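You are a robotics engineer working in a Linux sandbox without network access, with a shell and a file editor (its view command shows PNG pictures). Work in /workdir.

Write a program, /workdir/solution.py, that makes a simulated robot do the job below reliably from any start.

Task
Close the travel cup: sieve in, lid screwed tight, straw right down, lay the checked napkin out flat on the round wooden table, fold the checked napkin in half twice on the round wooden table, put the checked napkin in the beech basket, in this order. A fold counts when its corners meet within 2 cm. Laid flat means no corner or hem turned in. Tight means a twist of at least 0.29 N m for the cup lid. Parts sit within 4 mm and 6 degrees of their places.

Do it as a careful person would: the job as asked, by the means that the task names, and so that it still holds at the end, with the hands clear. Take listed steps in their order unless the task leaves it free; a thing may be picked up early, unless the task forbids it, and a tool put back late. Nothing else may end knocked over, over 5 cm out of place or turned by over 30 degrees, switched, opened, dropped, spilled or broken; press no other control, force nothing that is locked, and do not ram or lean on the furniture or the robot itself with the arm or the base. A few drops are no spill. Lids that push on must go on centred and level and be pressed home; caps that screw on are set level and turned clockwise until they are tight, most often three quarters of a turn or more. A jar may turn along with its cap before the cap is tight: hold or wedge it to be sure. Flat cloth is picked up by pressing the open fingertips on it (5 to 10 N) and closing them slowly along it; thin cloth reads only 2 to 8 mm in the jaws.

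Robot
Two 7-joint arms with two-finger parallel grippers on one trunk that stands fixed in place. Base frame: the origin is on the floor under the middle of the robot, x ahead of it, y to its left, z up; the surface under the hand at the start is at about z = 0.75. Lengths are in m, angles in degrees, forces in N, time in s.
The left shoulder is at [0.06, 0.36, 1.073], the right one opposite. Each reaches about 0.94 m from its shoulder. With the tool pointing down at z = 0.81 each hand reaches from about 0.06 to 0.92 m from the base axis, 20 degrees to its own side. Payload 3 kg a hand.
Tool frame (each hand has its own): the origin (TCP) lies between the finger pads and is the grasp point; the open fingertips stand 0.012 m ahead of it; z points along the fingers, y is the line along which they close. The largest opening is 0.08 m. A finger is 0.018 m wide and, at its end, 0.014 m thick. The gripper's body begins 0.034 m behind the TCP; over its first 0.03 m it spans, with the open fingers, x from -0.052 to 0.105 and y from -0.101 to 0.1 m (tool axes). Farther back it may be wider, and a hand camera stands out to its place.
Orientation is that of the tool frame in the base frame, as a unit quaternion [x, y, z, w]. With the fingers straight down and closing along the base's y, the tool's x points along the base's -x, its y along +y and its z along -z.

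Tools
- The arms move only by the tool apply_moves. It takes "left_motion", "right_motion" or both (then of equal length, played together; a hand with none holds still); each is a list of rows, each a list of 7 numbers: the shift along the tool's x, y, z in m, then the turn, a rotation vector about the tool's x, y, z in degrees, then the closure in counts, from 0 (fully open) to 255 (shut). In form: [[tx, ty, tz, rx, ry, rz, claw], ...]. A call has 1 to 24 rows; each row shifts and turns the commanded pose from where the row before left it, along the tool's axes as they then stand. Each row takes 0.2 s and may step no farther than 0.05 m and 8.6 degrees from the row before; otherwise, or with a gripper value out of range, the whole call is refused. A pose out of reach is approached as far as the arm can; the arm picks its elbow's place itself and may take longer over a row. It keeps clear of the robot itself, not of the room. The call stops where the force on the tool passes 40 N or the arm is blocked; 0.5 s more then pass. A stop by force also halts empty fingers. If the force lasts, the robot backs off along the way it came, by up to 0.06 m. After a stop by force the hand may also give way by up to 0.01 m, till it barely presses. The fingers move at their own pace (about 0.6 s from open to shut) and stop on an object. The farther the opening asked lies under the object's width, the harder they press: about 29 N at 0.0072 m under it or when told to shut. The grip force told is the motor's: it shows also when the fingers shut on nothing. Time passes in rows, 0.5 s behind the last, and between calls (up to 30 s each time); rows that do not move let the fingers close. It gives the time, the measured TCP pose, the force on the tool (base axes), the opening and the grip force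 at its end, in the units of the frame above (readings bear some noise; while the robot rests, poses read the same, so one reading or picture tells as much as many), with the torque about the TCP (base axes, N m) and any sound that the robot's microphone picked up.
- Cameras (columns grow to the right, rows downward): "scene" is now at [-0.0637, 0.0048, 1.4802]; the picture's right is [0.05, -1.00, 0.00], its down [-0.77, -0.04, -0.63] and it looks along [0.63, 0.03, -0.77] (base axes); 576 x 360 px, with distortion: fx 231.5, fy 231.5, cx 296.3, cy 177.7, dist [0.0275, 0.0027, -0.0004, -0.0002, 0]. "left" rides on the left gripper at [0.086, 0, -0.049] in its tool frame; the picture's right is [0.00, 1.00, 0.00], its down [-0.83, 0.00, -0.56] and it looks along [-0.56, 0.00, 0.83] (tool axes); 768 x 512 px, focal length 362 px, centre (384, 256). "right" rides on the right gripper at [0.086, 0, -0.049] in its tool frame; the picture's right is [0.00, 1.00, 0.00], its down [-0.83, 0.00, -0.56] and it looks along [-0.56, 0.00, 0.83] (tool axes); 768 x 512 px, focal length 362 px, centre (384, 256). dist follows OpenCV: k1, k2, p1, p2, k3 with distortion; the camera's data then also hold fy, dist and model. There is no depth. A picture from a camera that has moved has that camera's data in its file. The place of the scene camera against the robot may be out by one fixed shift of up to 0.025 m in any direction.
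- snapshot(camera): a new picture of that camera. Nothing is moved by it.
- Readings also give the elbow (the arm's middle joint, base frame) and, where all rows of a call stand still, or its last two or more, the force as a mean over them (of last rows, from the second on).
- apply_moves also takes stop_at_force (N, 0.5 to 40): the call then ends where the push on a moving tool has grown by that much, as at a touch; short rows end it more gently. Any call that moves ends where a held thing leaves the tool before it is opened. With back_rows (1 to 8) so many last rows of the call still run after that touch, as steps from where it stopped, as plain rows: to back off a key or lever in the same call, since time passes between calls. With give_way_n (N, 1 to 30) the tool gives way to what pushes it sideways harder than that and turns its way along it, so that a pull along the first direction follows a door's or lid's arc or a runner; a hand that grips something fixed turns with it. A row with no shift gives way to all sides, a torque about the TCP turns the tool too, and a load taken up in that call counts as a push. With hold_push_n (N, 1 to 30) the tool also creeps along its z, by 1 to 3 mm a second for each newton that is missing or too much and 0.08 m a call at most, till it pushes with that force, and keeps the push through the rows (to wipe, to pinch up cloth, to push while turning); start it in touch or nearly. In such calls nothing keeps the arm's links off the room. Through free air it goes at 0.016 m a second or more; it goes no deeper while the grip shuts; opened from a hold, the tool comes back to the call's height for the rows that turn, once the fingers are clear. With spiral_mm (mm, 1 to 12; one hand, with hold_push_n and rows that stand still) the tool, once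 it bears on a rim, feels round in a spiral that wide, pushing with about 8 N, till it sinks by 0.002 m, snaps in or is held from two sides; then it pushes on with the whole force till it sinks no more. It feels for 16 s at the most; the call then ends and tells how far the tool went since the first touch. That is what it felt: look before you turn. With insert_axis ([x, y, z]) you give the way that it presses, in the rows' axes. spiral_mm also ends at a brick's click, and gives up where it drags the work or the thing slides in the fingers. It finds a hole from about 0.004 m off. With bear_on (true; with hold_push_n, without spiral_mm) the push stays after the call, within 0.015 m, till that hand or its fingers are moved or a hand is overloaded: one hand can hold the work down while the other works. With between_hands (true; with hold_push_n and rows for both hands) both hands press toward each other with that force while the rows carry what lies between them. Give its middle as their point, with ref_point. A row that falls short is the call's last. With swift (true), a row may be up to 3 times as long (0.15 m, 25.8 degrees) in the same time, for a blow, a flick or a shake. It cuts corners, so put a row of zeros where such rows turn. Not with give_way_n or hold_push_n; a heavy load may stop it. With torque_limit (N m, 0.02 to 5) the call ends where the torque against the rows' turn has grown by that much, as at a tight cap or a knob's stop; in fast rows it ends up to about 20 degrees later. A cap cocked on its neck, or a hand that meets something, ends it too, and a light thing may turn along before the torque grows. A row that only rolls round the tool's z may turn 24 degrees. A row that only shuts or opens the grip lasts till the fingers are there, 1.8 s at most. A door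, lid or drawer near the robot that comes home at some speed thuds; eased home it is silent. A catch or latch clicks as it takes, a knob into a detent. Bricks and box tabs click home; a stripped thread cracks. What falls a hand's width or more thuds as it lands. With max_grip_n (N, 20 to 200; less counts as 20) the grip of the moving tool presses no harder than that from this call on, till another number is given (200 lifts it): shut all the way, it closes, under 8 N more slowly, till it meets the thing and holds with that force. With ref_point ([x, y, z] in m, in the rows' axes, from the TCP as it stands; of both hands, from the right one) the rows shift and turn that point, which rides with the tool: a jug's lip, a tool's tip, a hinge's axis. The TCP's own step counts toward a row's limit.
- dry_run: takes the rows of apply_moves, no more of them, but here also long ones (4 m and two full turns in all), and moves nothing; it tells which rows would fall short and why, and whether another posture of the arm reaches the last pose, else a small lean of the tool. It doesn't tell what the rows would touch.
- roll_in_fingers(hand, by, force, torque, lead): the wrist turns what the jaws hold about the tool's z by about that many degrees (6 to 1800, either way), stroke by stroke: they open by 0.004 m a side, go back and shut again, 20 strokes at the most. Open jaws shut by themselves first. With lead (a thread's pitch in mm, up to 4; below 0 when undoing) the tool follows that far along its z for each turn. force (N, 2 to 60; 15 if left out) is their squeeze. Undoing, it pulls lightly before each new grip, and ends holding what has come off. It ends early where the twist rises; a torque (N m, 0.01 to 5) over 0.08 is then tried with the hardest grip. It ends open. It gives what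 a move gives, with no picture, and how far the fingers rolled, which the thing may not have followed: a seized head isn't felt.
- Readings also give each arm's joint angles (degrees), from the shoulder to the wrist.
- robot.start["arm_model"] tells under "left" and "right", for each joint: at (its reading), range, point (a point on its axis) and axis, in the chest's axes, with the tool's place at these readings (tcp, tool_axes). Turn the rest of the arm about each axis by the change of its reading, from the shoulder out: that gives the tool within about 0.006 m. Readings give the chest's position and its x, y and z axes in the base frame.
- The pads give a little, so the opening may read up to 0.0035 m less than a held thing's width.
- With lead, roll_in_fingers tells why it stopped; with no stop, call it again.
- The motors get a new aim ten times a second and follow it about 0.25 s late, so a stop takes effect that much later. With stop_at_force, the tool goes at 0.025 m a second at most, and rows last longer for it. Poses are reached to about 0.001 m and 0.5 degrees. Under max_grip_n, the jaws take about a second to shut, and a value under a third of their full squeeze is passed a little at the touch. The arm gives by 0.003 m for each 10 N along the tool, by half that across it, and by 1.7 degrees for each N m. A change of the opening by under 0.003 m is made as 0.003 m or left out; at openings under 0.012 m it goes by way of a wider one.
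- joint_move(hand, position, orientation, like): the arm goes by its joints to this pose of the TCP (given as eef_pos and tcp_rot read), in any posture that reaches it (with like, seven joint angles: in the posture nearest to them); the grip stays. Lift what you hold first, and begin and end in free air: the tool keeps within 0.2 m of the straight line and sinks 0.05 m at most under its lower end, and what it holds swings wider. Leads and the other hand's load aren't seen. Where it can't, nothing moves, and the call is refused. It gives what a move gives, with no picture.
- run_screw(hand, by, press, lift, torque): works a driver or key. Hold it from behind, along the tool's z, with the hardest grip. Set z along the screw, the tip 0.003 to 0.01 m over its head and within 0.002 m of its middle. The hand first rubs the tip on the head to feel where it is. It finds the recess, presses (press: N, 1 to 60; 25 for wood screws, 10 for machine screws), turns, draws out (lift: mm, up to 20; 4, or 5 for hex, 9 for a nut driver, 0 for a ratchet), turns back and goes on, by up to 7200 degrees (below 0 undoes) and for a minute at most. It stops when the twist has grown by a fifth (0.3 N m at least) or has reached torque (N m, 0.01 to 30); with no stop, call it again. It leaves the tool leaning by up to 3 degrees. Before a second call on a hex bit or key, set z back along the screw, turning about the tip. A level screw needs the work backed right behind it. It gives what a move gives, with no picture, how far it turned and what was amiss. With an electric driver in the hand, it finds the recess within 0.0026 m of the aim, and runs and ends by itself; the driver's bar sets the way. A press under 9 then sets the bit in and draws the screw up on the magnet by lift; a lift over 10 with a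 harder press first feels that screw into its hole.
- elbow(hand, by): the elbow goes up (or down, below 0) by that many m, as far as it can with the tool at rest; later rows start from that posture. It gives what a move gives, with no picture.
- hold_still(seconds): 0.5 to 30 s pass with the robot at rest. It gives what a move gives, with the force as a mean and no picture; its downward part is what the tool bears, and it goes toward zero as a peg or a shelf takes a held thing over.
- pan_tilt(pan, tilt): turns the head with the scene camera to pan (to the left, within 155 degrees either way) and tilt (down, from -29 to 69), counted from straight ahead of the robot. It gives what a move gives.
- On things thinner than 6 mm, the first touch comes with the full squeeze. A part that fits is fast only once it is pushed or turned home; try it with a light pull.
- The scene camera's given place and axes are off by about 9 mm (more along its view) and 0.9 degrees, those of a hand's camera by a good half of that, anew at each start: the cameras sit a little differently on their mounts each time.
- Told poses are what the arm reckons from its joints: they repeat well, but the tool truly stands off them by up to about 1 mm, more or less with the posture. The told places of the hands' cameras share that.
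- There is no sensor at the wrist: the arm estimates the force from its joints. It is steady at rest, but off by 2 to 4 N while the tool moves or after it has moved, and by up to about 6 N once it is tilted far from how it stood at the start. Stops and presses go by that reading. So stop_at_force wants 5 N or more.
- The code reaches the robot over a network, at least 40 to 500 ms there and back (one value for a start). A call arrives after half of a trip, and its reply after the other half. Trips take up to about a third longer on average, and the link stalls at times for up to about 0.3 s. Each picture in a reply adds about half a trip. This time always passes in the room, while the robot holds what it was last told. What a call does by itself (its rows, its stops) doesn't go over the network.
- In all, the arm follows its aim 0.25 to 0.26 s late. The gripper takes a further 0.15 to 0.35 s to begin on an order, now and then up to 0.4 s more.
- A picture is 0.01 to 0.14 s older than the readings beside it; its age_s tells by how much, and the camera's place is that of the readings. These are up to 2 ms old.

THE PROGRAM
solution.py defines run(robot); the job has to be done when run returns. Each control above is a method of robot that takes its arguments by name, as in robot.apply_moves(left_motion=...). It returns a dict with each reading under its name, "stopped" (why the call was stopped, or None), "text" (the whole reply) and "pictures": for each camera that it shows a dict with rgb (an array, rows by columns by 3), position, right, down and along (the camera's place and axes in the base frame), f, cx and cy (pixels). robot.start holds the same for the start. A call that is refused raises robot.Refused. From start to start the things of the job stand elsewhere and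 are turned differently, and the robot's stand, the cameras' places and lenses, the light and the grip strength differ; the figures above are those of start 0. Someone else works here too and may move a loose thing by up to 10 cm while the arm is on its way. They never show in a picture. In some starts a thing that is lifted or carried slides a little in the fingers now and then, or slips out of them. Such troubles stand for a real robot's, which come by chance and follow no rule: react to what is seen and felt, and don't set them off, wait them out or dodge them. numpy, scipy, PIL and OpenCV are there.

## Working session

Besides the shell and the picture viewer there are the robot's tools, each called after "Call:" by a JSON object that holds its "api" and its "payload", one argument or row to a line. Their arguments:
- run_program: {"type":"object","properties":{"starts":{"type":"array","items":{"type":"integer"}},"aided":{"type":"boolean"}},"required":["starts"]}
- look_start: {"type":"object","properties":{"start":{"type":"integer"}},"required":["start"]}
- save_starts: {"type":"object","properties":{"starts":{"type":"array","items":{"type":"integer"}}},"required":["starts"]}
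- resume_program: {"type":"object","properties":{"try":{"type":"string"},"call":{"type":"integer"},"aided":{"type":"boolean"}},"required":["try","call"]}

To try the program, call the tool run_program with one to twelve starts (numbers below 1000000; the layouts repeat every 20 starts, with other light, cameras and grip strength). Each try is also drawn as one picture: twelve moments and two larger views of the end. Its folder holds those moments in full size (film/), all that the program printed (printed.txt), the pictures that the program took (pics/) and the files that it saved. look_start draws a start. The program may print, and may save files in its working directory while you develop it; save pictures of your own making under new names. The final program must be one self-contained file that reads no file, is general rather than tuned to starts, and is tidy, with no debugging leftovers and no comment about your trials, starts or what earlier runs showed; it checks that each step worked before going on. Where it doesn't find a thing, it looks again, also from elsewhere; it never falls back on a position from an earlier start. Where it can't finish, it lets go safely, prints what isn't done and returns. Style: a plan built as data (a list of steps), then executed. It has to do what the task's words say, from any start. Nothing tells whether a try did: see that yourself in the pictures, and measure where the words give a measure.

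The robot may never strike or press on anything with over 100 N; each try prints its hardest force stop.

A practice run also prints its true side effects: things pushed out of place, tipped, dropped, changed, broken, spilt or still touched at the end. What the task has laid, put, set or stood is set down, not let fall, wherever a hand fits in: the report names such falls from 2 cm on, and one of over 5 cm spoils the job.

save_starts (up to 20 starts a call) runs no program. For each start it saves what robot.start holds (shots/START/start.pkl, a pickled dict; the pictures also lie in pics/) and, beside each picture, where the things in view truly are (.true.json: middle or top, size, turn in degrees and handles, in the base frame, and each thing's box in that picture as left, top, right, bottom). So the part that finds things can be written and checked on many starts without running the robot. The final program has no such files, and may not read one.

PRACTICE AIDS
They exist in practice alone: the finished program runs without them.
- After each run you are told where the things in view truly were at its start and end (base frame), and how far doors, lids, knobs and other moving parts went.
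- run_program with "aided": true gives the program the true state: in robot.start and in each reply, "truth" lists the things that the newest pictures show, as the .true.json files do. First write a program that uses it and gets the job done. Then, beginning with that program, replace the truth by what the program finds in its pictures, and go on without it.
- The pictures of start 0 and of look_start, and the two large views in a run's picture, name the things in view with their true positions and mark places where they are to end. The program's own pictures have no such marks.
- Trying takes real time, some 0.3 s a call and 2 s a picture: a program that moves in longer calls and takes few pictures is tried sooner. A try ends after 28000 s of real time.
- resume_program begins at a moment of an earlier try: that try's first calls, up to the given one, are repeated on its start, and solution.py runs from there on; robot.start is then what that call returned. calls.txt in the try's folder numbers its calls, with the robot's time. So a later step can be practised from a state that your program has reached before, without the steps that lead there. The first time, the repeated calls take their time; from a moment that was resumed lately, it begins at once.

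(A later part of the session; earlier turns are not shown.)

```bash
cd /workdir && cat tools/base1.py
```

```text
import time, builtins, re
import numpy as np, cv2
from scipy import ndimage as ndi
from scipy.spatial.transform import Rotation as Rot
def log(*a):
    with open('log.txt','a') as f: builtins.print(*a,file=f)
np.set_printoptions(precision=4,suppress=True,linewidth=170)
MID={'left':100.,'right':240.}
def wrap(a,mid=0,per=360): return (a-mid+per/2)%per-per/2+mid
def u(a): return np.array([np.cos(np.radians(a)),np.sin(np.radians(a)),0])
def heading(v): return np.degrees(np.arctan2(v[1],v[0]))
def claw(w): return int(round(255*(1-w/0.08)))
Z=np.array([0,0,1.])
def frame(az,lean=(0,0)):
    """camera side toward az; fingers lean from straight down toward the horizontal vector lean (degrees)"""
    return Rot.from_rotvec([lean[1],-lean[0],0],degrees=True).as_matrix()@np.stack([u(az),u(az-90),-Z],1)
def angles(R,h):
    z=R[:,2]; n=np.hypot(z[0],z[1]); lean=z[:2]/max(n,1e-9)*np.degrees(np.arctan2(n,-z[2]))
    return wrap(heading(Rot.from_rotvec([-lean[1],lean[0],0],degrees=True).apply(R[:,0])),MID[h]),lean
class Bot:
    def __init__(s,robot):
        s.r=robot; s.last=robot.start
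        s.aim={h:np.r_[s.seen(h),robot.start[h+'_width'] if robot.start[h+'_grasp_force']<3 else 0] for h in MID}
    def pos(s,h): return np.array(s.last[h+'_eef_pos'])
    def rot(s,h): return Rot.from_quat(s.last[h+'_tcp_rot']).as_matrix()
    def width(s,h): return s.last[h+'_width']
    def seen(s,h):
        az,lean=angles(s.rot(h),h); return np.r_[s.pos(h),az,lean]
    def target(s,h,a,w):
        a=a.copy()
        if 'p' in w: a[:len(w['p'])]=w['p']
        if 'z' in w: a[2]=w['z']
        if 'd' in w: a[:3]+=w['d']
        if 'az' in w: a[3]=wrap(w['az'],MID[h])
        if 'turn' in w: a[3]+=w['turn']
        if 'lean' in w: a[4:6]=np.array(w['lean'])[:2]
        if 'w' in w: a[6]=w['w']
        return a
    def move(s,ways,step=0.04,turn=8,**kw):
        path={h:[s.aim[h]] for h in ways}
        for k in range(max(map(len,ways.values()))):
            ws={h:ways[h][k] if k<len(ways[h]) else {} for h in ways}
            to={h:s.target(h,path[h][-1],ws[h]) for h in ways}
            n=1
            for h in ways:
                d=to[h]-path[h][-1]; n=max(n,ws[h].get('n',1),np.linalg.norm(d[:3])/step,(abs(d[3])+np.linalg.norm(d[4:6]))/turn)
            n=int(np.ceil(n-1e-6))
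            for h in ways: path[h]+=list(np.linspace(path[h][-1],to[h],n+1)[1:])
        def row(a,c):
            R=frame(a[3],a[4:6])
            return [*map(float,R.T@(c[:3]-a[:3])),*map(float,Rot.from_matrix(R.T@frame(c[3],c[4:6])).as_rotvec(degrees=True)),claw(c[6])]
        for i in range(0,len(path[h])-1,24):
            part={h:path[h][i:i+25] for h in ways}
            s.last=s.r.apply_moves(**{h+'_motion':list(map(row,p,p[1:])) for h,p in part.items()},**kw)
            stop=s.last['stopped']
            for h,p in part.items():
                now=s.seen(h); aim=p[-1].copy()
                if stop:
                    k=min(int(re.search(r'row (\d+)',stop).group(1)),len(p)-1) if re.search(r'row (\d+)',stop) else len(p)-1
                    aim=p[k].copy(); d=(p[k]-p[k-1])[:3]
                    if "row's line" in stop and d@d>0: aim+=(p[k]-p[k-1])*np.r_[np.ones(6),0]*((now[:3]-aim[:3])@d)/(d@d)
                    else: aim[:6]=now
                elif 'hold_push_n' in kw: aim[:3]+=frame(aim[3],aim[4:6])[:,2]*((now[:3]-aim[:3])@frame(aim[3],aim[4:6])[:,2]+0.0003*kw['hold_push_n'])
                elif np.linalg.norm(s.last[h+'_force'])<8:
                    if np.abs(now[:3]-aim[:3]).max()>0.0016: aim[:3]=now[:3]
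                    if np.abs(now[3:]-aim[3:6]).max()>1: aim[3:6]=now[3:]
                s.aim[h]=aim
            if stop: break
        for h in ways: s.show(h,path[h][-1])
        return stop
    def go(s,h,*way,**kw): return s.move({h:way},**kw)
    def swing(s,h,w,like=None):
        a=s.target(h,s.aim[h],w)
        s.last=s.r.joint_move(hand=h,position=list(map(float,a[:3])),orientation=list(map(float,Rot.from_matrix(frame(a[3],a[4:6])).as_quat())),**({'like':like} if like else {}))
        s.aim[h][:6]=a[:6]; s.show(h,a)
    def show(s,h,to=None):
        L=s.last; a=s.seen(h); e='' if to is None else f"e={np.round((a-to[:6])[:3]*1000,1).tolist()}{np.round((a-to[:6])[3:6],1).tolist()}"
        extra=[l for l in L['text'].split('\n') if not l.startswith(('left_','right_','left joints','right joints','time','chest','head','truth','stop'))]
        log(f"t={L['time']:.1f} {h[0]} {np.round(a[:3],4).tolist()} az={a[3]:.0f} {e} F={L[h+'_force']} T={L[h+'_ft_torque'][2]} w={L[h+'_width']} g={L[h+'_grasp_force']} q={[round(x) for x in L[h+'_joint angles']]} {(L['stopped'] or '').split('; the commanded')[0][:200]} {str(extra)[:400] if extra else ''}".replace(', ',','))
SHOULDER={'left':np.array([0.06,0.36,1.073]),'right':np.array([0.06,-0.36,1.073])}
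def spare_reach(h,p,R):
    d=p-0.207*R[:,2]-SHOULDER[h]; along=d@R[:,2]
    return 0.719-np.hypot(along,np.sqrt(d@d-along**2)-0.088)
def hand_boxes(w):
    y=w/2
    return np.array([[-.031,.031,-.102,.102,-.11,-.034],[-.053,0,-.019,.019,-.085,-.043],[.068,.106,-.016,.016,-.075,-.034],[0,.08,-.008,.008,-.10,-.05],
      [-.046,.046,-.02,.02,-.3,-.1],[-.036,.036,-.036,.036,-.3,-.1],[-.02,.02,-.046,.046,-.3,-.1],[-.01,.01,y,y+.015,-.01,.012],[-.01,.01,-y-.015,-y,-.01,.012],[-.012,.012,y,y+.026,-.034,-.008],[-.012,.012,-y-.026,-y,-.034,-.008]])
def clearance(points,p,R,w):
    q=((points-p)@R)[:,None,:]; B=hand_boxes(w)
    return np.linalg.norm(np.maximum(np.maximum(B[:,0::2]-q,q-B[:,1::2]),0),axis=2).min()
def post(xy,r,z0,z1):
    return np.array([[*(xy[:2]+r*u(a)[:2]),z] for a in range(0,360,20 if r>0.01 else 90) for z in np.arange(z1,z0,-0.01)])
def best_grasp(h,p,w,points,rise,like=240):
    best=None
    for tilt in (0,4,-4,8,-8,12,-12,18,-18,25,-25):
        for az in np.arange(MID[h]-135,MID[h]+136,5):
            lean=tilt*u(az)[:2]; R=frame(az,lean)
            if min(spare_reach(h,p+d*Z,R) for d in (0,rise))<0.004: continue
            c=min(clearance(points,p+d*Z,R,w) for d in np.arange(0,0.2,0.02))
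            score=min(c,0.014)-0.0008*abs(tilt)-1e-5*abs(az-like)
            if best is None or score>best[0]: best=score,c,az,lean
        if best and best[1]>0.006 and tilt<=0: break
    return best[1:]
def look(target,dist,az,lean=(0,0),row=0):
    """tool place whose camera has target at dist, row degrees above the middle of its picture"""
    R=frame(az,lean); a=np.radians(34.2-row)
    return dict(p=np.array(target)-R@(np.array([0.086,0,-0.049])+dist*np.array([-np.sin(a),0,np.cos(a)])),az=az,lean=lean)
def truth(r,name):
    for x in r.get('truth',[]):
        if x['name']==name: return x
IDS={0.5548: 0, 0.4359: 1, 0.5278: 2, 0.5493: 3, 0.6294: 4, 0.6533: 5, 0.5137: 6, 0.5022: 7, 0.591: 8, 0.509: 9, 0.5123: 10, 0.4705: 11, 0.6115: 12, 0.5555: 13, 0.5399: 14, 0.5135: 15, 0.5473: 16, 0.5563: 17, 0.5921: 18, 0.606: 19}
```

```bash
cd /workdir && cat tools/cloth1.py tools/cloth2.py tools/cloth3.py
```

```text
def project(c,P):
    D=np.asarray(P,float)-c['position']; z=D@c['along']; x=D@c['right']/z; y=D@c['down']/z
    return np.stack([c['cx']+c['f']*x,c['cy']+c['f']*y],-1)
def cloth(c,O,res=0.001):
    x0,y0=O[0]+0.3,O[1]-0.7
    X,Y=np.meshgrid(x0+res*np.arange(550),y0+res*np.arange(650),indexing='ij')
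    P=np.stack([X,Y,np.full_like(X,0.751)],-1); uv=project(c,P).astype(np.float32)-0.5
    uv[((P-c['position'])@c['along'])<0.01]=-9
    im=cv2.remap(cv2.GaussianBlur(c['rgb'].astype(np.float32),(0,0),0.8),uv[...,0],uv[...,1],cv2.INTER_LINEAR)+2
    R,G,B=im.transpose(2,0,1); t=(2*G-R-B)/(R+G+B)
    green=cv2.morphologyEx(((G>1.15*R)&(G>1.2*B)).astype(np.uint8),cv2.MORPH_OPEN,np.ones((3,3)))
    dist=cv2.distanceTransform(1-green,cv2.DIST_L2,5)
    ring=(dist>18)&(dist<40)&(R>5)
    m=(t>np.median(t[ring])+0.06)&(dist<16)
    lab,n=ndi.label(ndi.binary_fill_holes(m)); k=1+np.argmax(ndi.sum(green,lab,range(1,n+1)))
    ct=max(cv2.findContours((lab==k).astype(np.uint8),cv2.RETR_EXTERNAL,cv2.CHAIN_APPROX_NONE)[0],key=len)[:,0,::-1]*res+[x0,y0]
    s=np.r_[0,np.cumsum(np.linalg.norm(np.diff(ndi.gaussian_filter1d(ct,1.5,axis=0,mode='wrap'),axis=0),axis=1))]; ss=np.arange(0,s[-1],0.001)
    return np.stack([np.interp(ss,s,ct[:,i]) for i in (0,1)],1)
def corners(ct):
    a=np.roll(ct,15,0)-ct; b=np.roll(ct,-15,0)-ct
    sg=np.sign(np.sum(ct[:,0]*np.roll(ct[:,1],-1)-ct[:,1]*np.roll(ct[:,0],-1)))
    ang=np.degrees(np.arctan2(sg*(b[:,0]*a[:,1]-b[:,1]*a[:,0]),(a*b).sum(1)))%360
    out=[]
    for i in np.nonzero((ang==ndi.minimum_filter1d(ang,31,mode='wrap'))&(ang<145))[0]:
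        L=[]
        for sgn in(-1,1):
            p=ct[(i+sgn*np.arange(4,30))%len(ct)]; m=p.mean(0); U,S,Vt=np.linalg.svd(p-m,full_matrices=False)
            L.append((m,Vt[0]*np.sign(Vt[0]@(m-ct[i])),S[1]/np.sqrt(len(p))))
        k=np.linalg.lstsq(np.stack([L[0][1],-L[1][1]],1),L[1][0]-L[0][0],rcond=None)[0]; tip=L[0][0]+k[0]*L[0][1]
        d=L[0][1]+L[1][1]
        out.append(dict(tip=tip,az=np.degrees(np.arctan2(d[1],d[0])),angle=np.degrees(np.arccos(L[0][1]@L[1][1])),gap=np.linalg.norm(ct-tip,axis=1).min(),res=max(L[0][2],L[1][2])))
    return out

def reaching(h,p,az,lean=(0,0),spare=0.008):
    out=(p-SHOULDER[h])[:2]; out/=np.linalg.norm(out)
    ts=np.arange(0,66,1.); sp=np.array([spare_reach(h,p,frame(az,lean+t*out)) for t in ts])
    t=ts[np.argmax(sp>=spare)] if sp.max()>=spare else ts[np.argmax(sp)]
    return dict(p=p,az=az,lean=lean+t*out)
LR=('left','right'); SG={'left':1,'right':-1}
def xy(p,z): return np.r_[p[:2],z]
def mm(v): return str(np.round(np.array(v)*1000).astype(int).tolist()).replace(' ','')
def say(*a): builtins.print(*a,end='; '); log('SAY',*a)
class Cl(Bot):
    S=0.013; E=0.006; W=0.042
    def __init__(s,robot):
        super().__init__(robot); x=truth(robot.start,'round wooden table') or truth(robot.snapshot(camera='scene'),'round wooden table')
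        s.O=np.array(x['top'])-[0.833,-0.381,0.75]
        s.view=look(s.at(0.56,-0.37,0.75),0.36,180,24*u(180)[:2],8)
    def at(s,*p): return s.O+np.array(p)
    def nap(s,cam='scene'):
        r=s.r.snapshot(camera=cam); x=truth(r,'checked napkin')
        if x is None: return s.nap()
        T=np.array(x['own_corners']); log('NAP',cam,mm(T-s.O),x['lies_open'],x['top_z'],mm(np.array(x['corners'])-s.O)); s.x=x; s.pic=r['pictures'][cam]; return T
    def again(s,view=None):
        s.go('right',dict(z=max(0.92,s.aim['right'][2]),w=0.08),view or s.view); return s.nap('right')
    def land(s,h,p,az,w,lean=(0,0),F=9,z=0.766):
        s.go(h,dict(p=xy(p,0.83),az=az,lean=lean,w=w),dict(z=z+0.02),dict(z=z,n=2))
        s.go(h,dict(n=4),hold_push_n=F)
    def pinch(s,h,p,az,w=W,lean=(0,0),F=9,z=0.766,shift=None):
        s.land(h,p,az,w,lean,F,z); z0=s.pos(h)[2]
        for k in range(3):
            if shift is None: st=s.go(h,dict(w=0),dict(n=2),hold_push_n=F,max_grip_n=20)
            else:
                w=s.width(h); st=s.go(h,dict(w=0.013,d=max(w-0.013,0)/2*shift,n=1+int((w-0.013)/0.0045)),dict(w=0,d=0.004*shift),dict(n=2),hold_push_n=F,max_grip_n=20)
            if not st: break
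            say('stop',s.width(h))
        s.go(h,dict(z=z0+0.014,lean=(0,0)),dict(n=2),max_grip_n=200)
        if s.last[h+'_grasp_force']<10: say('weak',s.width(h),s.last[h+'_grasp_force'])
        return s.width(h)>0.0008
    def corner(s,h,c,phi,side):
        ok=s.pinch(h,c-side*s.S*u(phi+90)+(s.E+s.W/2)*u(phi),phi+90*side); s.r.snapshot(camera=h); return ok
    def first(s,T,a,mode):
        h='left'; phi=a[3]+45; d=u(phi); c=T[3]-s.S*u(phi+90); az=phi+90
        if mode[0]=='plough':
            tilt,top=mode[1:]; s.land(h,c+(s.E+0.006)*d,az,0.012,tilt*d[:2],8)
            s.go(h,dict(w=top,d=(top-0.012)/2*d,n=int((top-0.012)/0.005)),dict(n=1),dict(w=s.W,d=-(top-s.W)/2*d,n=int((top-s.W)/0.005)),dict(n=1),hold_push_n=8); s.r.snapshot(camera=h)
            s.go(h,dict(lean=0.3*d),dict(n=3),hold_push_n=9); s.shut(h)
        if mode[0]=='scoop': s.pinch(h,c+(mode[1]+mode[2]/2)*d,az,mode[2],mode[3]*d[:2],12,shift=d)
        if mode[0]=='pin':
            s.land(h,T[3]+0.02*u(a[3]),100,0,25*u(-70)[:2],8); s.go(h,dict(n=2),hold_push_n=8,bear_on=True)
            s.land('right',T[3]+mode[1]*u(-48),250,0.03,F=7,z=0.78); s.go('right',dict(n=3),hold_push_n=7); s.go('right',dict(d=mode[2]*u(-70)),step=0.012,hold_push_n=7)
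            s.move({'right':[dict(z=0.83),dict(d=[0,-0.05,0.08])],'left':[dict(z=0.83),dict(p=s.at(0.40,0.05,1.0),az=90,lean=(0,0))]})
            T,a=s.seen_corners(); s.move({'left':[dict(p=s.at(0.42,-0.2,0.98),az=70)],'right':[dict(p=s.at(0.55,-0.55,1.03))]})
            s.corner(h,T[3],a[3]+45,1)
        D=s.nap(h)[3]-s.pos(h); say(mode,mm(D),s.width(h))
        return s.width(h)>0.0008 and D[2]>-0.02 and np.linalg.norm(D[:2])<0.03
    def shut(s,h,F=9):
        for k in range(3):
            if not s.go(h,dict(w=0),dict(n=2),hold_push_n=F,max_grip_n=20): break
            say('stop',s.width(h))
        s.go(h,dict(z=0.778,lean=(0,0)),dict(n=2),max_grip_n=200)
    def slide(s,h,p,d,az,w=0,turn=0,F=8):
        s.land(h,p,az,w,F=F); s.go(h,dict(d=xy(d,0),turn=turn,n=2),dict(n=1),step=0.012,turn=4,hold_push_n=F); s.go(h,dict(z=0.82))
    def pair(s,c,z,phi,half):
        return {h:reaching(h,xy(c+SG[h]*half*u(phi+90),z),phi+90*SG[h]) for h in LR}
    def fly(s,keys,step=0.025,**kw):
        K=np.array([np.r_[c[:2],z,phi,half] for c,z,phi,half in keys]); pts=[K[0]]
        for a,c in zip(K,K[1:]): pts+=list(np.linspace(a,c,2+int((np.linalg.norm((c-a)[:3])+abs(c[3]-a[3])*0.003)/step))[1:])
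        ps=[s.pair(np.r_[k[:2],0],k[2],k[3],k[4]) for k in pts]
        stop=s.move({h:[p[h] for p in ps] for h in LR},step=step*1.5,**kw)
        if kw: return stop
        if stop: say(stop[:80]); raise StopIteration
        for h in LR:
            d=np.linalg.norm(s.pos(h)-ps[-1][h]['p'])
            if d>0.005: say('short',h[0],round(d,3))
    def held(s):
        d=s.pos('left')-s.pos('right'); return (s.pos('left')+s.pos('right'))/2,heading(d)-90,np.linalg.norm(d)/2
    def wait(s,n=3): s.move({h:[dict(n=n)] for h in LR})
    def clear(s):
        s.move({h:[dict(d=0.05*Z),dict(d=0.09*Z+([-0.04,0.03,0] if h=='left' else [0,-0.05,0]))] for h in LR})
        s.move({'left':[dict(p=s.at(0.36,0.03,1.0),lean=(0,0),az=90,w=0.08)],'right':[dict(z=1.0,w=0.08),s.view]})
    def seen_corners(s,view=None):
        T=s.again(view); cs=corners(cloth(s.pic,s.O)); a=[min(cs,key=lambda k:np.linalg.norm(k['tip']-p[:2]))['az'] for p in T]; say('seen',mm((T-s.O)[2:,:2]),round(a[2]),round(a[3])); return T,a
    def flatten(s,modes,slide=0.125):
        at=s.at; S=s.S; W=s.W
        s.move({'left':[dict(p=at(0.40,0.05,1.0),az=90)],'right':[dict(p=at(0.46,-0.35,0.95),az=195)]})
        D=at(0.457,-0.339,0.75); d=slide
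        while spare_reach('left',xy(D+d*u(105)+0.027*u(-30)+S*u(-120),0.76),frame(60))<0.012: d+=0.005
        s.slide('right',D+0.028*u(-70),d*u(105),200,0.012)
        for k in range(3):
            T,a=s.seen_corners()
            s.move({'left':[dict(p=at(0.42,-0.2,0.98),az=70)],'right':[dict(p=at(0.55,-0.55,1.03))]})
            if s.first(T,a,modes[k]): break
            say('miss l'); s.go('left',dict(z=0.77),dict(w=0.04),dict(n=1),dict(z=0.9),dict(p=at(0.40,0.05,1.0),az=90,w=0.08))
        else: raise StopIteration
        for k in range(3):
            T,a=s.seen_corners(look(at(0.50,-0.50,0.75),0.30,230,20*u(230)[:2],8))
            s.go('right',dict(p=at(0.47,-0.52,0.90),az=290,lean=(0,0)))
            if s.corner('right',T[2],a[2]-45,-1): break
            say('miss r')
        else: raise StopIteration
        g=0.165-S; Y=-0.365; L=0.33-s.E-W; c0,phi0,g0=s.held()
        s.fly([(c0,0.80,phi0,min(g0,g-0.012)),(at(0.47,Y,0),0.92,0,g-0.012),(at(0.48,Y,0),1.12,0,g-0.012)],0.03)
        st=s.fly([(at(0.48,Y,0),1.12,0,g+0.008)],stop_at_force=5); g=s.held()[2]-0.003; say('half',round(g,4),bool(st))
        X=0.745
        while spare_reach('left',at(X,Y+g,1.05),frame(90,reaching('left',at(X,Y+g,1.05),90)['lean']))<0.003: X-=0.005
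        s.fly([(at(0.48,Y,0),1.12,0,g),(at(X,Y,0),1.08,0,g)],0.03); s.wait()
        s.fly([(at(X,Y,0),1.08,0,g),(at(X-0.003,Y,0),1.04,0,g),(at(X-0.135,Y,0),0.935,0,g),(at(X-0.235,Y,0),0.84,0,g),(at(X-L+0.005,Y,0),0.795,0,g),(at(X-L-0.003,Y,0),0.78,0,g)])
        s.move({h:[dict(z=0.7655),dict(w=W+0.004,d=-W/2*u(0),n=6),dict(n=1),dict(z=0.80)] for h in LR},step=0.01); s.clear()
        T=s.nap('right'); say('FLAT',s.x['lies_open'],mm((T-s.O)[:,:2]))
        if s.x['lies_open']<0.85: raise StopIteration
        short=0.40-(T[3]-s.O)[0]
        if short>0.008:
            s.slide('right',(T[0]+T[1])/2-0.02*u(0),(short+0.005)*u(0),180,0.08); T=s.again(); say('PULLED',s.x['lies_open'],mm((T-s.O)[:,:2]))
        return T
    def pinches(s,P,phi,w,F,z=0.767,roll=0):
        s.move({h:[dict(p=xy(P[h],0.83),az=phi+90*SG[h],lean=-roll*(h=='left')*u(phi+90),w=w),dict(z=z+0.02),dict(z=z,n=2)] for h in P})
        s.move({h:[dict(n=4)] for h in P},hold_push_n=F)
        for k in range(3):
            if not s.move({h:[dict(w=0),dict(n=2)] for h in P},hold_push_n=F,max_grip_n=20): break
            say('stop')
        s.move({h:[dict(z=0.778),dict(n=3)] for h in P},max_grip_n=200)
        say('held',[(s.width(h),s.last[h+'_grasp_force']) for h in P])
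        return min(map(s.width,P))>0.0008
    def tent(s,w,c,phi,slack=0.001):
        """lift the held midline, lay down so that the hands end at c, moving against u(phi)"""
        c0,phi0,g=s.held(); g-=slack; top=0.762+0.165-w/2; d=u(phi); run=top-0.755
        s.fly([(c0,0.78,phi0,g),(c0,0.86,phi0,g),(c0,top+0.03,phi0,g),(c+run*d,top+0.03,phi,g)],0.02); s.wait(); s.nap('left'); s.nap('right')
        s.fly([(c+run*d,top+0.03,phi,g),(c+run*d,top+0.01,phi,g),(c+(run-0.035)*d,top-0.02,phi,g),(c+0.025*d,0.80,phi,g),(c,0.775,phi,g)],0.015)
        s.move({h:[dict(z=0.770),dict(w=0.03,d=-0.013*d,n=3),dict(d=-0.02*d+0.003*Z,n=2),dict(z=0.80)] for h in LR},step=0.01); s.clear()
import os
def counter(tag):
    for k in range(100):
        try: os.mkdir(f'/workdir/tmp/cnt{tag}_{k}'); return k
        except FileExistsError: pass
def spread(T): return mm(max(np.linalg.norm(a-c) for a in T for c in T))
import json
def room(h,p,R): return min(spare_reach(h,p,R),np.linalg.norm(p-0.207*R[:,2]-SHOULDER[h])-0.322)
def reaching(h,p,az,d=None,spare=0.008):
    if d is None: d=(p-SHOULDER[h])[:2]/np.linalg.norm((p-SHOULDER[h])[:2])
    ts=np.array(sorted(range(-35,66),key=abs),float); sp=np.array([room(h,p,frame(az,t*d[:2])) for t in ts])
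    t=ts[np.argmax(sp>=spare)] if sp.max()>=spare else ts[np.argmax(sp)]
    return dict(p=p,az=az,lean=t*d[:2])
class C3(Cl):
    hinge=False
    def nap(s,cam='scene',tag=''):
        r=s.r.snapshot(camera=cam); x=truth(r,'checked napkin')
        with open('snaps.jsonl','a') as f: f.write(json.dumps(dict(cam=cam,tag=tag,truth=r['truth'],t=s.last['time'],pos=list(map(float,r['pictures'][cam]['position'])),**{k:s.last[k] for k in s.last if k.endswith(('eef_pos','tcp_rot','width'))}),default=lambda a:np.array(a).tolist())+'\n')
        if tag=='cal': return
        if x is None: return s.nap()
        T=np.array(x['own_corners']); log('NAP',tag,cam,mm(T-s.O),x['lies_open'],x['top_z']); s.x=x; s.pic=r['pictures'][cam]; return T
    def again(s,view=None,tag=''):
        s.go('right',dict(z=max(0.90,s.aim['right'][2]),w=0.08),view or s.view,dict(n=1)); return s.nap('right',tag)
    def scan(s):
        at=s.at
        s.go('left',dict(p=at(0.45,0.25,1.1)))
        for tgt,dist,az,t in(((0.62,-0.2,0.8),0.30,120,0),((0.62,-0.12,0.8),0.30,190,-15),((0.56,-0.25,0.78),0.33,200,20),((0.62,-0.12,0.8),0.30,270,0),((0.62,-0.2,0.8),0.31,345,-10),((0.62,-0.5,0.78),0.31,300,0)):
            s.go('right',look(at(*tgt),dist,az,t*u(az)[:2],15),dict(n=2)); s.nap('right','cal')
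        s.go('right',dict(p=at(0.5,-0.5,1.05),az=200,lean=(0,0)))
        for tgt,dist,az,t in(((0.62,-0.12,0.8),0.31,160,10),((0.60,-0.16,0.8),0.31,90,-15),((0.60,-0.06,0.8),0.31,20,0)):
            s.go('left',look(at(*tgt),dist,az,t*u(az)[:2],15),dict(n=2)); s.nap('left','cal')
    def land(s,h,p,az,w,lean=(0,0),F=9,z=0.766):
        s.go(h,dict(p=xy(p,0.83),az=az,lean=lean,w=w),dict(z=z+0.02),dict(z=z,n=2))
        s.go(h,dict(n=4),hold_push_n=min(F,9))
    def scoop(s,h,edge,d,az,w=0.04,e=-0.003,F=12,z=0.766): 
        ok=s.pinch(h,edge+(e+w/2)*d,az,w,2*d[:2],F,z,shift=d); s.nap(h,'scooped'); return ok
    def pair(s,c,z,phi,half):
        return {h:reaching(h,xy(c+SG[h]*half*u(phi+90),z),phi+90*SG[h],u(phi) if s.hinge else None) for h in LR}
    def fly(s,keys,step=0.025,**kw):
        K=np.array([np.r_[c[:2],z,phi,half] for c,z,phi,half in keys]); pts=[K[0]]
        for a,c in zip(K,K[1:]): pts+=list(np.linspace(a,c,2+int((np.linalg.norm((c-a)[:3])+abs(c[3]-a[3])*0.003)/step))[1:])
        ps=[s.pair(np.r_[k[:2],0],k[2],k[3],k[4]) for k in pts]
        for n in range(3):
            stop=s.move({h:[p[h] for p in ps] for h in LR},step=step*1.5,**kw)
            if kw: return stop
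            if stop: say(stop[:80]); raise StopIteration
            miss=[np.linalg.norm(s.pos(h)-ps[-1][h]['p']) for h in LR]
            if max(miss)<0.005: return
            say('short',mm(miss)); log(s.last['text'])
            k=min(np.argmin([np.linalg.norm(p['right']['p']-s.pos('right')) for p in ps])+1,len(ps)-1); ps=ps[k:]
            try: log('DRY',s.r.dry_run(**{h+'_motion':[[*map(float,s.rot(h).T@(ps[0][h]['p']-s.pos(h))),0,0,0,255]] for h in LR})['text'])
            except Exception as e: log('DRY',e)
            for p in ps: p['left']['lean']=p['left']['lean']-5*u(K[-1][3]+90)[:2]
    def flatten(s,release):
        at=s.at; S=s.S
        s.move({'left':[dict(p=at(0.40,0.05,1.0),az=90,lean=(0,0))],'right':[dict(p=at(0.46,-0.35,0.95),az=195,lean=(0,0))]})
        D=at(0.457,-0.339,0.75); d=0.11
        while spare_reach('left',xy(D+d*u(105)+0.027*u(-30)+S*u(-120),0.76),frame(60))<0.012: d+=0.005
        s.slide('right',D+0.028*u(-70),d*u(105),200,0.012)
        for k in range(3):
            T,a=s.seen_corners(); phi=a[3]+45
            s.move({'left':[dict(p=at(0.42,-0.2,0.98),az=70)],'right':[dict(p=at(0.55,-0.55,1.03))]})
            if s.scoop('left',T[3]-S*u(phi+90),u(phi),phi+90): break
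            say('miss l'); s.go('left',dict(w=0.04),dict(n=1),dict(z=0.9),dict(p=at(0.40,0.05,1.0),az=90,w=0.08))
        else: raise StopIteration
        for k in range(3):
            T,a=s.seen_corners(look(at(0.50,-0.50,0.75),0.30,230,20*u(230)[:2],8)); phi=a[2]-45
            s.go('right',dict(p=at(0.48,-0.52,0.90),az=290,lean=(0,0)))
            if s.scoop('right',T[2]+S*u(phi+90),u(phi),phi-90): break
            say('miss r')
        else: raise StopIteration
        g=0.165-S; Y=-0.362; L=0.33-0.037; c0,phi0,g0=s.held()
        s.fly([(c0,0.80,phi0,min(g0,g-0.012)),(at(0.48,Y,0),0.92,0,g-0.012),(at(0.49,Y,0),1.12,0,g-0.012)],0.03)
        st=s.fly([(at(0.49,Y,0),1.12,0,g+0.002)],stop_at_force=5); g=s.held()[2]-0.002; say('half',round(g,4),bool(st),[(s.width(h),s.last[h+'_grasp_force']) for h in LR]); s.nap('scene','hang')
        X=0.755
        while spare_reach('left',at(X,Y+g,1.06),frame(90,reaching('left',at(X,Y+g,1.06),90)['lean']))<0.003: X-=0.005
        s.fly([(at(0.49,Y,0),1.12,0,g),(at(X,Y,0),1.085,0,g)],0.03); s.wait(); end=X-L-0.02
        s.fly([(at(X,Y,0),1.085,0,g),(at(X-0.003,Y,0),1.05,0,g),(at(X-0.135,Y,0),0.945,0,g),(at(X-0.24,Y,0),0.845,0,g),(at(end+0.015,Y,0),0.80,0,g),(at(end,Y,0),release,0,g)])
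        s.move({h:[dict(w=0.06,d=-0.025*u(0),n=5),dict(n=1),dict(z=0.81)] for h in LR},step=0.01); s.clear()
        T=s.nap('right','draped'); say('FLAT',s.x['lies_open'],mm((T-s.O)[:,:2]))
        if s.x['lies_open']<0.8: raise StopIteration
        far=(T[0]+T[1])/2; to=at(0.735,Y,0)
        s.slide('right',far-0.03*u(0),np.r_[max(to[0]-far[0],0.02),to[1]-far[1],0],180,0.08,-wrap(heading(T[0]-T[1])-90)); T=s.again(tag='flat'); say('PULLED',s.x['lies_open'],mm((T-s.O)[:,:2]))
        return T
    def pinches(s,P,phi,w,F,z=0.767,lift=0.778):
        s.move({h:[dict(p=xy(P[h],0.83),az=phi+90*SG[h],lean=(0,0),w=w),dict(z=z+0.02),dict(z=z,n=2)] for h in P})
        s.move({h:[dict(n=4)] for h in P},hold_push_n=8)
        if F>10: s.move({h:[dict(n=3)] for h in P},hold_push_n=F)
        for k in range(3):
            if not s.move({h:[dict(w=0),dict(n=2)] for h in P},hold_push_n=F,max_grip_n=20): break
            say('stop')
        s.move({h:[dict(z=lift),dict(n=3)] for h in P},max_grip_n=200)
        say('held',[(s.width(h),s.last[h+'_grasp_force']) for h in P])
        return min(map(s.width,P))>0.0008
    def tent(s,w,touch,end,slack=0.0005):
        s.hinge=True; c0,phi0,g=s.held(); g-=slack; top=0.762+0.165-w/2; d=u(0)
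        s.fly([(c0,s.pos('right')[2],phi0,g),(c0,0.86,phi0,g),(c0,top+0.025,phi0,g),(touch,top+0.025,0,g)],0.02); s.wait(); T=s.nap('left','tent'); s.nap('right','tent'); say('hang',mm(T-s.held()[0]))
        s.fly([(touch,top+0.025,0,g),(touch,top,0,g),(touch-(top-0.795)*d,0.795,0,g),(end+0.01*d,0.78,0,g),(end,0.772,0,g)],0.015)
        way=[s.pair(end-k*d,z,0,g) for k,z in ((0.013,0.771),(0.013+w/3,0.774))]
        s.move({h:[dict(way[0][h],w=0.03,n=3),dict(way[1][h],n=2),dict(z=0.80)] for h in LR},step=0.012); s.hinge=False; s.clear()
```

```bash
cd /workdir && cat tmp/e18.py; echo ------; cat tmp/e19.py; echo ------; cat tmp/e21.py; echo ------; cat tmp/e23.py; echo -----; cat tmp/r21.py
```

```text
# release height; fold-2 force, left inset, right inset, one after the other; transfer
V={0:(.785,20,3,7,0,'M'),2:(.775,20,3,7,0,'E'),1:(.785,20,3,7,0,'E'),5:(.785,20,3,7,0,'M'),3:(.785,12,3,7,0,'M'),6:(.775,12,3,4,0,'E'),9:(.795,12,8,7,0,'M'),
   8:(.795,12,3,7,1,'E'),4:(.785,20,3,7,1,'M'),10:(.785,20,3,7,0,'M'),14:(.775,20,9,7,0,'M'),15:(.785,20,9,4,0,'E')}
def run(robot):
    b=C3(robot); at=b.at; O=b.O; S=b.S; sid=IDS[robot.start['left_eef_pos'][0]]
    release,F2,inl,inr,seq,how=V[sid]; inl/=1000; inr/=1000
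    def err(T,pairs): return mm([(T[i]-T[j])[:2] for i,j in pairs])
    try:
        b.scan()
        T=b.flatten(release); half=(np.linalg.norm(T[0]-T[1]))/2
        b.view=look(at(0.50,-0.36,0.75),0.36,180,20*u(180)[:2],8) if sid!=10 else b.view
        mid=(T[0]+T[1])/2-0.165*u(0); d=0.485+O[0]-mid[0]
        b.slide('right',mid-0.03*u(0)*(sid!=10),np.r_[d,-0.362+O[1]-mid[1],0],180,0.08,-wrap(heading(T[0]-T[1])-90)); T=b.again(tag='before1'); say('PRE',mm((T-O)))
        phi=heading(T[0]-T[1])-90; w=0.045; k=0.164; end=0.385 if sid!=10 else 0.41
        b.move({'left':[dict(p=at(0.45,-0.2,0.98),az=90)],'right':[dict(p=at(0.48,-0.52,0.92),az=270,lean=(0,0))]})
        un=lambda v: v*[1,1,0]/np.linalg.norm(v[:2])
        P={'left':T[0]+k*un(T[3]-T[0])-0.011*u(phi+90),'right':T[1]+k*un(T[2]-T[1])+0.011*u(phi+90)}; phi=heading(P['left']-P['right'])-90
        if not b.pinches(P,phi,w,9): return
        b.tent(w,at(0.565 if sid!=10 else 0.58,-0.362,0),at(end,-0.362,0))
        T=b.nap('right','fold1'); say('FOLD1',err(T,((3,0),(2,1))),b.x['top_z'])
        phi=heading(T[0]+T[3]-T[1]-T[2])-90; c=T.mean(0)-0.0825*u(phi)
        b.slide('right',c,at(0.487,-0.29,0)-c,180+phi,0.08,90-phi,F=9)
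        for n in range(2):
            T=b.again(tag='before2'); ct=cloth(b.pic,O); far=(T[1]+T[2])/2
            a=ct[(np.abs(ct[:,0]-far[0]+0.11)<0.08)&(ct[:,1]<far[1]-0.12)]; k1,k0=np.polyfit(a[:,0],a[:,1],1); phi=np.degrees(np.arctan(k1))
            m=far-0.165*u(phi); m=m+u(phi+90)*(min(((T[0]+T[1])/2-m)@u(phi+90),((T[2]+T[3])/2-m)@u(phi+90))-inl)
            P={'left':m,'right':m-u(phi+90)*(m[1]-(k0+k1*m[0])-inr)}; say('TURNED',round(phi,1),err(T,((3,0),(2,1))),mm(P['left']-P['right']))
            b.move({'left':[dict(p=at(0.45,-0.15,0.95),az=90)],'right':[dict(p=at(0.49,-0.40,0.92),az=270,lean=(0,0))]})
            b.move({h:[dict(p=xy(P[h],0.88))] for h in LR})
            if seq and n==0: ok=b.pinches({'right':P['right']},phi,0.08,12,lift=0.772) and b.pinches({'left':P['left']},phi,0.08,F2,z=0.772,lift=0.772)
            else: ok=b.pinches(P,phi,0.08,F2+5*n)
            b.move({h:[dict(z=0.81)] for h in LR},step=0.015); T2=b.nap('left','two'); b.nap('right','two'); dx=(T2-T)[:,0]; say('two',mm(dx))
            if ok and abs(dx[0]-dx[1]-dx[3]+dx[2])<0.02: break
            b.move({h:[dict(z=0.775),dict(w=0.08,n=4),dict(z=0.82)] for h in LR},step=0.015); b.clear(); T=b.nap('right','undone')
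            b.slide('right',(T[1]+T[2])/2-[0.02,0.08,0],0.05*u(0),270,0.012); b.slide('right',(T[1]+T[2])/2-[0.12,0.08,0],-0.04*u(0),270,0.08)
        else: return
        y=b.held()[0][1]-O[1]
        b.tent(0.08,at(0.555 if sid!=10 else 0.575,y,0),at(end+0.005,y,0))
        T=b.nap('right','fold2'); say('FOLD2',spread(T),mm((T-T.mean(0))[:,:2]),b.x['top_z'])
        c=T.mean(0)-[0.08,0.08,0]; b.slide('right',c,at(0.54,-0.34,0)-c,270,0.08,F=9)
        T=b.again(tag='packet'); say('SLID',spread(T),mm((T-T.mean(0))[:,:2]))
        ct=cloth(b.pic,O); K=at(0.651,-0.656,0)
        if how=='M': M=ct[np.argmin(ct@u(45)[:2])]; phi=heading(T.mean(0)[:2]-M); hang=0.233-0.046; to=45; far=0.125; near=-0.116+0.046-0.02
        else: 
            a=ct[(np.abs(ct[:,1]-T.mean(0)[1]+0.082)<0.05)&(ct[:,0]<T.mean(0)[0]-0.1)]; k1,k0=np.polyfit(a[:,1],a[:,0],1); y=T.mean(0)[1]-0.082; M=np.r_[k0+k1*y,y]; phi=-np.degrees(np.arctan(k1)); hang=0.165-0.046; to=0; far=0.09; near=-0.0825+0.046-0.012
        d=u(phi)
        b.go('left',look(at(0.50,-0.33,0.85),0.36,115,35*u(-65)[:2],8))
        b.go('right',dict(p=xy(M,0.92),az=phi+270,lean=(0,0)))
        ok=b.scoop('right',xy(M,0),d,phi+270,0.05,-0.004,12,0.768); say('four',b.width('right'),b.last['right_grasp_force'])
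        if not ok: return
        top=0.767+hang
        b.go('right',dict(p=xy(b.pos('right')+0.4*hang*d,top+0.05)),dict(n=3),step=0.02); T=b.nap('left','carry'); say('hang',mm(T-b.pos('right'))); d=u(to)
        def R(t,z): return reaching('right',xy(K+t*d,z),270+to)
        b.go('right',R(far,top+0.055),dict(n=4),R(far,top),R(near+0.025,0.80),R(near,0.780),step=0.015); b.nap('right','down')
        b.go('right',dict(z=0.776),dict(w=0.03,d=-0.012*d,n=3),dict(z=0.80,d=-0.008*d,n=3),dict(z=0.85))
        T=b.again(look(at(0.65,-0.656,0.75),0.3,180,24*u(180)[:2],8),'basket'); say('BASKET',how,spread(T),mm((T-T.mean(0))[:,:2]),mm(T.mean(0)-O),b.x['top_z'])
    except StopIteration: say('gave up')
    except Exception as e:
        import traceback; log(traceback.format_exc()); say('CRASH',repr(e)[:80])
------
def edge(ct,a,b,out,lo=0.15,hi=0.85,band=0.03):
    d=(b-a)[:2]; L=np.linalg.norm(d); d=d/L; n=out[:2]; t=(ct-a[:2])@d; k=(t>lo*L)&(t<hi*L)&(np.abs((ct-a[:2])@n)<band)
    k1,k0=np.polyfit(t[k],(ct[k]-a[:2])@n,1); return a+k0*out,b+(k0+k1*L)*out
class C4(C3):
    def scoops(s,P,d,w=0.04,e=-0.003,F=12,z=0.767):
        phi=heading(d); R={h:reaching(h,xy(P[h]+(e+w/2)*d,z),phi+90*SG[h],u(phi-90),0.004) for h in P}
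        s.move({h:[dict(R[h],p=xy(R[h]['p'],0.83),lean=R[h]['lean']+2*d[:2],w=w),dict(z=z+0.02),dict(z=z,n=2)] for h in P})
        s.move({h:[dict(n=4)] for h in P},hold_push_n=9)
        for k in range(4):
            w=max(map(s.width,P))
            if not s.move({h:[dict(w=min(0.013,s.width(h)) if s.width(h)>0.013 else 0,d=max(s.width(h)-0.013,0)/2*d,n=1+int(max(w-0.013,0)/0.0045)),dict(w=0,d=0.004*d*(s.width(h)>0.005)),dict(n=2)] for h in P},hold_push_n=F,max_grip_n=20): break
            say('stop')
        s.move({h:[dict(z=0.778,lean=R[h]['lean']),dict(n=2)] for h in P},max_grip_n=200)
        say('held',[(s.width(h),s.last[h+'_grasp_force']) for h in P])
        return min(map(s.width,P))>0.0008
def carry(b,th,H,drag,arc,zr,over,push,w=0.04):
    at=b.at; O=b.O; d=u(th); n=u(th+90)
    def err(T,pairs): return mm([(T[i]-T[j])[:2] for i,j in pairs])
    T=b.nap('right','fold1'); phi=heading(T[0]+T[3]-T[1]-T[2])-90; c=T.mean(0)-0.0825*u(phi); goal=at(*H,0)+0.165*d-0.0825*n
    b.land('right',c,180+phi,0.08); turn=th-90-phi
    b.go('right',dict(turn=0.75*turn),dict(turn=0.25*turn,p=goal[:2]),dict(n=1),step=0.012,turn=4,hold_push_n=9); b.go('right',dict(z=0.82))
    T=b.again(tag='before2'); ct=cloth(b.pic,O); near=(T[1]+T[2])/2; far=(T[0]+T[3])/2
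    Mn,Mf=edge(ct,near+0.163*n,far+0.163*n,n); d=(Mf-Mn+far-near)*[1,1,0]; d/=np.linalg.norm(d); th=heading(d); n=u(th+90)
    Mn=edge(ct,near,Mn,-d)[1]; hem=T[1] if (T[1]-T[2])@d<0 else T[2]; ins=min((T[1]-near)@n,(T[2]-near)@n)
    P={'left':Mn-0.016*n,'right':near+((hem-near)@d)*d+(0.012-ins)*n}; say('TURNED',round(th,1),err(T,((3,0),(2,1))),mm(Mn-O),mm(P['left']-P['right']))
    b.move({'left':[dict(p=at(0.40,-0.2,0.92),az=90+th)],'right':[dict(p=xy(P['right']-0.04*n,0.90),az=270+th,lean=(0,0))]})
    b.move({h:[dict(p=xy(P[h],0.87))] for h in LR})
    if not b.scoops(P,d,w): raise StopIteration
    b.nap('left','scooped2'); b.nap('right','scooped2'); c0,ph,g=b.held(); g-=0.0005
    b.fly([(c0,0.778,ph,g),(c0-drag*d,0.778,ph,g)],0.015); c0=c0-drag*d; T2=b.nap('right','dragged'); far2=(T2[0]+T2[3])/2; say('drag',mm(far2+drag*d-far))
    flap=w-0.003; goal=far2-(flap-over)*d+((c0-near+drag*d)@n)*n; L=(goal-c0)@d; say('L',round(L,3))
    keys=[(c0+(goal-c0)*(1-np.cos(a))/2,0.778+(zr-0.778)*a/np.pi+arc*np.sin(a),ph,g) for a in np.linspace(0,np.pi,11)]
    b.fly(keys[:6],0.02); b.nap('left','arc'); b.fly(keys[5:],0.015); b.wait(2); T3=b.nap('left','over'); b.nap('right','over'); say('bottom',mm((T3[0]+T3[3])/2-far2),'lean',np.round(b.aim['left'][4:6]).tolist())
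    b.move({h:[dict(w=0.07,d=push*d,n=6),dict(n=2),dict(d=0.04*Z,n=3)] for h in LR},step=0.012); b.clear()
    T=b.nap('right','fold2'); say('FOLD2',spread(T),mm([[(p-T.mean(0))@d,(p-T.mean(0))@n] for p in T]),b.x['top_z'])
    return T,d
def transfer(b,T,d,w=0.05,e=-0.004,zr=0.785,to=45):
    at=b.at; O=b.O; K=at(0.651,-0.656,0); d=u(heading(d)+135); phi=heading(d); tip=T.mean(0)+min((T-T.mean(0))@d)*d
    b.go('left',look(at(0.52,-0.40,0.87),0.40,115,35*u(-65)[:2],8))
    b.go('right',dict(p=xy(tip,0.90),az=phi+90,lean=(0,0)))
    ok=b.scoop('right',tip,d,phi+90,w,e,12,0.768); say('four',b.width('right'),b.last['right_grasp_force'])
    if not ok: return
    hang=0.233-w-e; top=0.767+hang; far=0.125; near=-0.116+w+e-0.015
    b.go('right',dict(p=xy(b.pos('right')+0.5*hang*d,top+0.05)),dict(n=3),step=0.02); T=b.nap('left','carry'); say('hang',spread(T),mm(T-b.pos('right'))); d=u(to)
    def R(t,z): return reaching('right',xy(K+t*d,z),90+to)
    b.go('right',R(far,top+0.055),dict(n=4),R(far,top),R(near+0.025,0.805),R(near,zr),step=0.015,turn=5); b.nap('right','down')
    b.go('right',dict(w=0.05,d=-0.02*d+0.012*Z,n=5),dict(n=2),dict(z=0.85))
    T=b.again(look(at(0.65,-0.656,0.75),0.3,180,24*u(180)[:2],8),'basket'); say('BASKET',spread(T),mm((T-T.mean(0))[:,:2]),mm(T.mean(0)-O),b.x['top_z'])
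------
def err(T,pairs): return mm([(T[i]-T[j])[:2] for i,j in pairs])
def turn(b,th=-10,N=(0.41,-0.32)):
    at=b.at; O=b.O; d=u(th)
    T=b.nap('right','fold1'); phi=heading(T[0]+T[3]-T[1]-T[2])-90; c=T.mean(0)-0.0825*u(phi); goal=at(*N,0)+0.165*d
    b.land('right',c,180+phi,0.08); a=th+90-phi; D=goal-c
    b.go('right',*[dict(az=180+phi+a*s,p=c[:2]+[D[0]*min(1,1.5*s),D[1]*min(1,3*s)]) for s in(1/3,2/3,1)],dict(n=1),step=0.012,turn=4,hold_push_n=9); b.go('right',dict(z=0.82))
def ends(b,inl=0.012,inr=0.014,w=0.04):
    at=b.at; O=b.O
    T=b.again(tag='before2'); ct=cloth(b.pic,O); near=(T[0]+T[3])/2; far=(T[1]+T[2])/2; d=(far-near)*[1,1,0]; d/=np.linalg.norm(d); n=u(heading(d)+90)
    Mn,Mf=edge(ct,near-0.163*n,far-0.163*n,-n); d=(Mf-Mn+far-near)*[1,1,0]; d/=np.linalg.norm(d); th=heading(d); n=u(th+90)
    Mn=edge(ct,near,Mn,-d)[1]; hem=T[0] if (T[0]-T[3])@d<0 else T[3]; ins=min((T[0]-near)@n,(T[3]-near)@n)
    P={'right':Mn+inr*n,'left':near+((hem-near)@d)*d+(ins-inl)*n}; say('TURNED',round(th,1),err(T,((3,0),(2,1))),mm(Mn-O),mm(P['left']-P['right']))
    b.move({'left':[dict(p=at(0.40,-0.2,0.92),az=90+th,lean=(0,0))],'right':[dict(p=xy(P['right']-0.04*n,0.90),az=270+th,lean=(0,0))]})
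    b.move({h:[dict(p=xy(P[h],0.87))] for h in LR})
    if not b.scoops(P,d,w): raise StopIteration
    b.nap('left','scooped2'); b.nap('right','scooped2'); return d,near,P
def slay(b,d,near,P,flap=0.03,lay=0.19,zr=0.787,push=0.025,wo=0.06,x0=0.02):
    c0,ph,g=b.held(); g-=0.0005; n=u(heading(d)+90); c=(P['left']+P['right'])/2+x0*d; side=(c0-near)@n; top=1.085-flap
    b.fly([(c0,0.778,ph,g),(c0+0.03*d,0.86,ph,g),(c0+0.12*d,top-0.06,ph,g),(c0+0.15*d,top+0.03,ph,g),(c,top+0.03,ph,g)],0.025); b.wait(4); T=b.nap('scene','hang2'); say('hang',mm([[(p-b.held()[0])@k for k in(d,n,Z)] for p in T]))
    b.fly([(c,top+0.03,ph,g),(c+0.003*d,top-0.005,ph,g),(c+0.135*d,top-0.11,ph,g),(c+(lay+0.01)*d,top-lay+0.015,ph,g)],0.02); b.nap('right','laid')
    b.fly([(c+(lay+0.01)*d,top-lay+0.015,ph,g),(c+(lay-0.02)*d,top-lay+0.01,ph,g),(c+0.11*d,0.84,ph,g)],0.015); b.wait(2); b.nap('left','back'); T=b.nap('right','back')
    bot=(T[1]+T[2])/2; goal=bot+flap*d+side*n; c1=b.held()[0]; say('bottom',mm([(bot-c)@d,(goal-c)@n]),err(T,((2,1),)))
    b.fly([(c1,0.84,ph,g),(goal+0.02*d,0.80,ph,g),(goal,zr,ph,g)],0.012); b.wait(2); b.nap('left','over'); T=b.nap('right','over'); say('moved',mm((T[1]+T[2])/2-bot))
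    b.move({h:[dict(w=wo,d=-push*d,n=5),dict(n=2),dict(d=0.03*Z,n=2)] for h in LR},step=0.01); b.clear()
    T=b.nap('right','fold2'); say('FOLD2',spread(T),mm([[(p-T.mean(0))@d,(p-T.mean(0))@n] for p in T]),b.x['top_z'])
    return T
------
def both(b,c,z,ph,g,hinge=0,side=6,**kw):
    n=u(ph+90); return {h:dict(p=xy(c+SG[h]*g*n,z),az=ph+90*SG[h],lean=(hinge*u(ph)-SG[h]*side*n)[:2],**kw) for h in LR}
def play(b,ways,**kw):
    st=b.move({h:[w[h] for w in ways] for h in LR},**kw)
    if st or 'out of reach' in b.last['text']: say('BAD',(st or [l for l in b.last['text'].split('\n') if 'out of reach' in l][0])[:150])
def over2(b,d0,near,P,drag,flap=0.047,H=0.07,hinge0=-8,spread2=True):
    c0,ph,g=b.held(); g-=0.0005; n0=u(heading(d0)+90); side=(c0-near)@n0; c0=c0-drag*d0
    play(b,[both(b,c0+0.7*drag*d0,0.778,ph,g,0,5),both(b,c0,0.778,ph,g,hinge0)],step=0.015)
    T=b.nap('left','dragged'); far=(T[1]+T[2])/2; goal=far-flap*d0+side*n0; d=d0; say('far',err(T,((2,1),)),mm([(goal-c0)@d,(goal-c0)@n0])); ph2=2*heading(d0)-ph; ph2=heading(d0)-(ph-heading(d0))*0
    play(b,[both(b,c0+0.01*d,0.785,ph,g,hinge0),both(b,c0+H*d,0.775+H,ph,g),both(b,goal-H*d,0.770+H,ph2,g),both(b,goal-0.001*d,0.771,ph2,g,4,3),both(b,goal,0.769,ph2,g,4,3,n=2)],step=0.015); ph=ph2
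    b.move({h:[dict(n=4)] for h in LR},hold_push_n=6); T=b.nap('left','pinned'); b.nap('right','pinned'); say('bottom',mm((T[1]+T[2])/2-far))
    play(b,[{h:dict(w=0.08,d=0.039*d,n=8) for h in LR},{h:dict(n=2) for h in LR}],hold_push_n=6); b.nap('left','open'); b.nap('right','open')
    back=goal-0.026*d
    play(b,[both(b,goal+0.037*d,0.775,ph,g,4,3,n=2),both(b,goal+0.03*d,0.825,ph,g,4,3),both(b,back,0.825,ph,g,10,3,w=0.004),both(b,back,0.769,ph,g,10,3,n=4)],step=0.015)
    b.move({h:[dict(n=4)] for h in LR},hold_push_n=6); b.nap('left','pin2'); b.nap('right','pin2')
    play(b,[{h:dict(w=0.08,d=0.038*d+0.001*Z,lean=(4*d-SG[h]*3*u(ph+90))[:2],n=10) for h in LR},{h:dict(n=2) for h in LR}],hold_push_n=6); b.nap('left','spread'); b.nap('right','spread')
    b.move({h:[dict(d=0.04*Z,n=3)] for h in LR}); b.clear()
    T=b.nap('right','fold2'); say('FOLD2',spread(T),mm([[(p-far)@d,(p-far)@n0] for p in T]),b.x['top_z']); return T,d
def transfer2(b,T,d,w=0.05,e=-0.004,zr=0.785):
    at=b.at; O=b.O; K=at(0.651,-0.656,0); th=heading(d)
    c=T.mean(0)-0.08*d-0.08*u(th+90); b.slide('right',c,at(0.52,-0.38,0)-c,180+th,0.08,-th,F=9)
    T=b.again(tag='packet'); d=u(-135); n=u(-45); rel=lambda T,d: mm([[(p-T.mean(0))@d,(p-T.mean(0))@u(heading(d)+90)] for p in T]); say('SLID',spread(T),rel(T,d))
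    tip=T.mean(0)+min((T-T.mean(0))@d)*d
    b.go('left',look(at(0.56,-0.45,0.85),0.48,115,35*u(-65)[:2],8))
    b.go('right',dict(p=xy(tip,0.90),az=315,lean=(0,0)))
    ok=b.scoop('right',tip,d,315,w,e,12,0.768); say('four',b.width('right'),b.last['right_grasp_force'])
    if not ok: return
    hang=0.233-w-e; top=0.767+hang; far=0.125; near=-0.116+w+e-0.015
    b.go('right',dict(p=xy(b.pos('right')+0.5*hang*d,top+0.05)),dict(n=3),step=0.02); T=b.nap('left','carry'); say('hang',spread(T))
    def R(t,z): return reaching('right',xy(K+t*d,z),315)
    b.go('right',R(far,top+0.055),dict(n=4),R(far,top),R(near+0.025,0.805),R(near,zr),step=0.015,turn=5); b.nap('right','down')
    b.go('right',dict(w=0.08,d=-0.035*d,n=6),dict(n=2),dict(z=0.85))
    T=b.again(look(at(0.65,-0.656,0.75),0.28,180,24*u(180)[:2],8),'basket'); say('BASKET',spread(T),rel(T,d),mm(T.mean(0)-O),b.x['top_z'])
-----
def run(robot):
    try:
        robot.start['truth']=robot.snapshot(camera='scene')['truth']
        b=C4(robot); b.view=look(b.at(0.50,-0.36,0.75),0.32,170,20*u(170)[:2],8)
        d,near,P=ends(b,w=0.078); T,d=over2(b,d,near,P,0.17,flap=0.075,H=0.055,hinge0=-6); transfer2(b,T,d,w=0.075)
    except StopIteration: say('gave up')
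    except Exception as e:
        import traceback; log(traceback.format_exc()); say('CRASH',repr(e)[:80])
```

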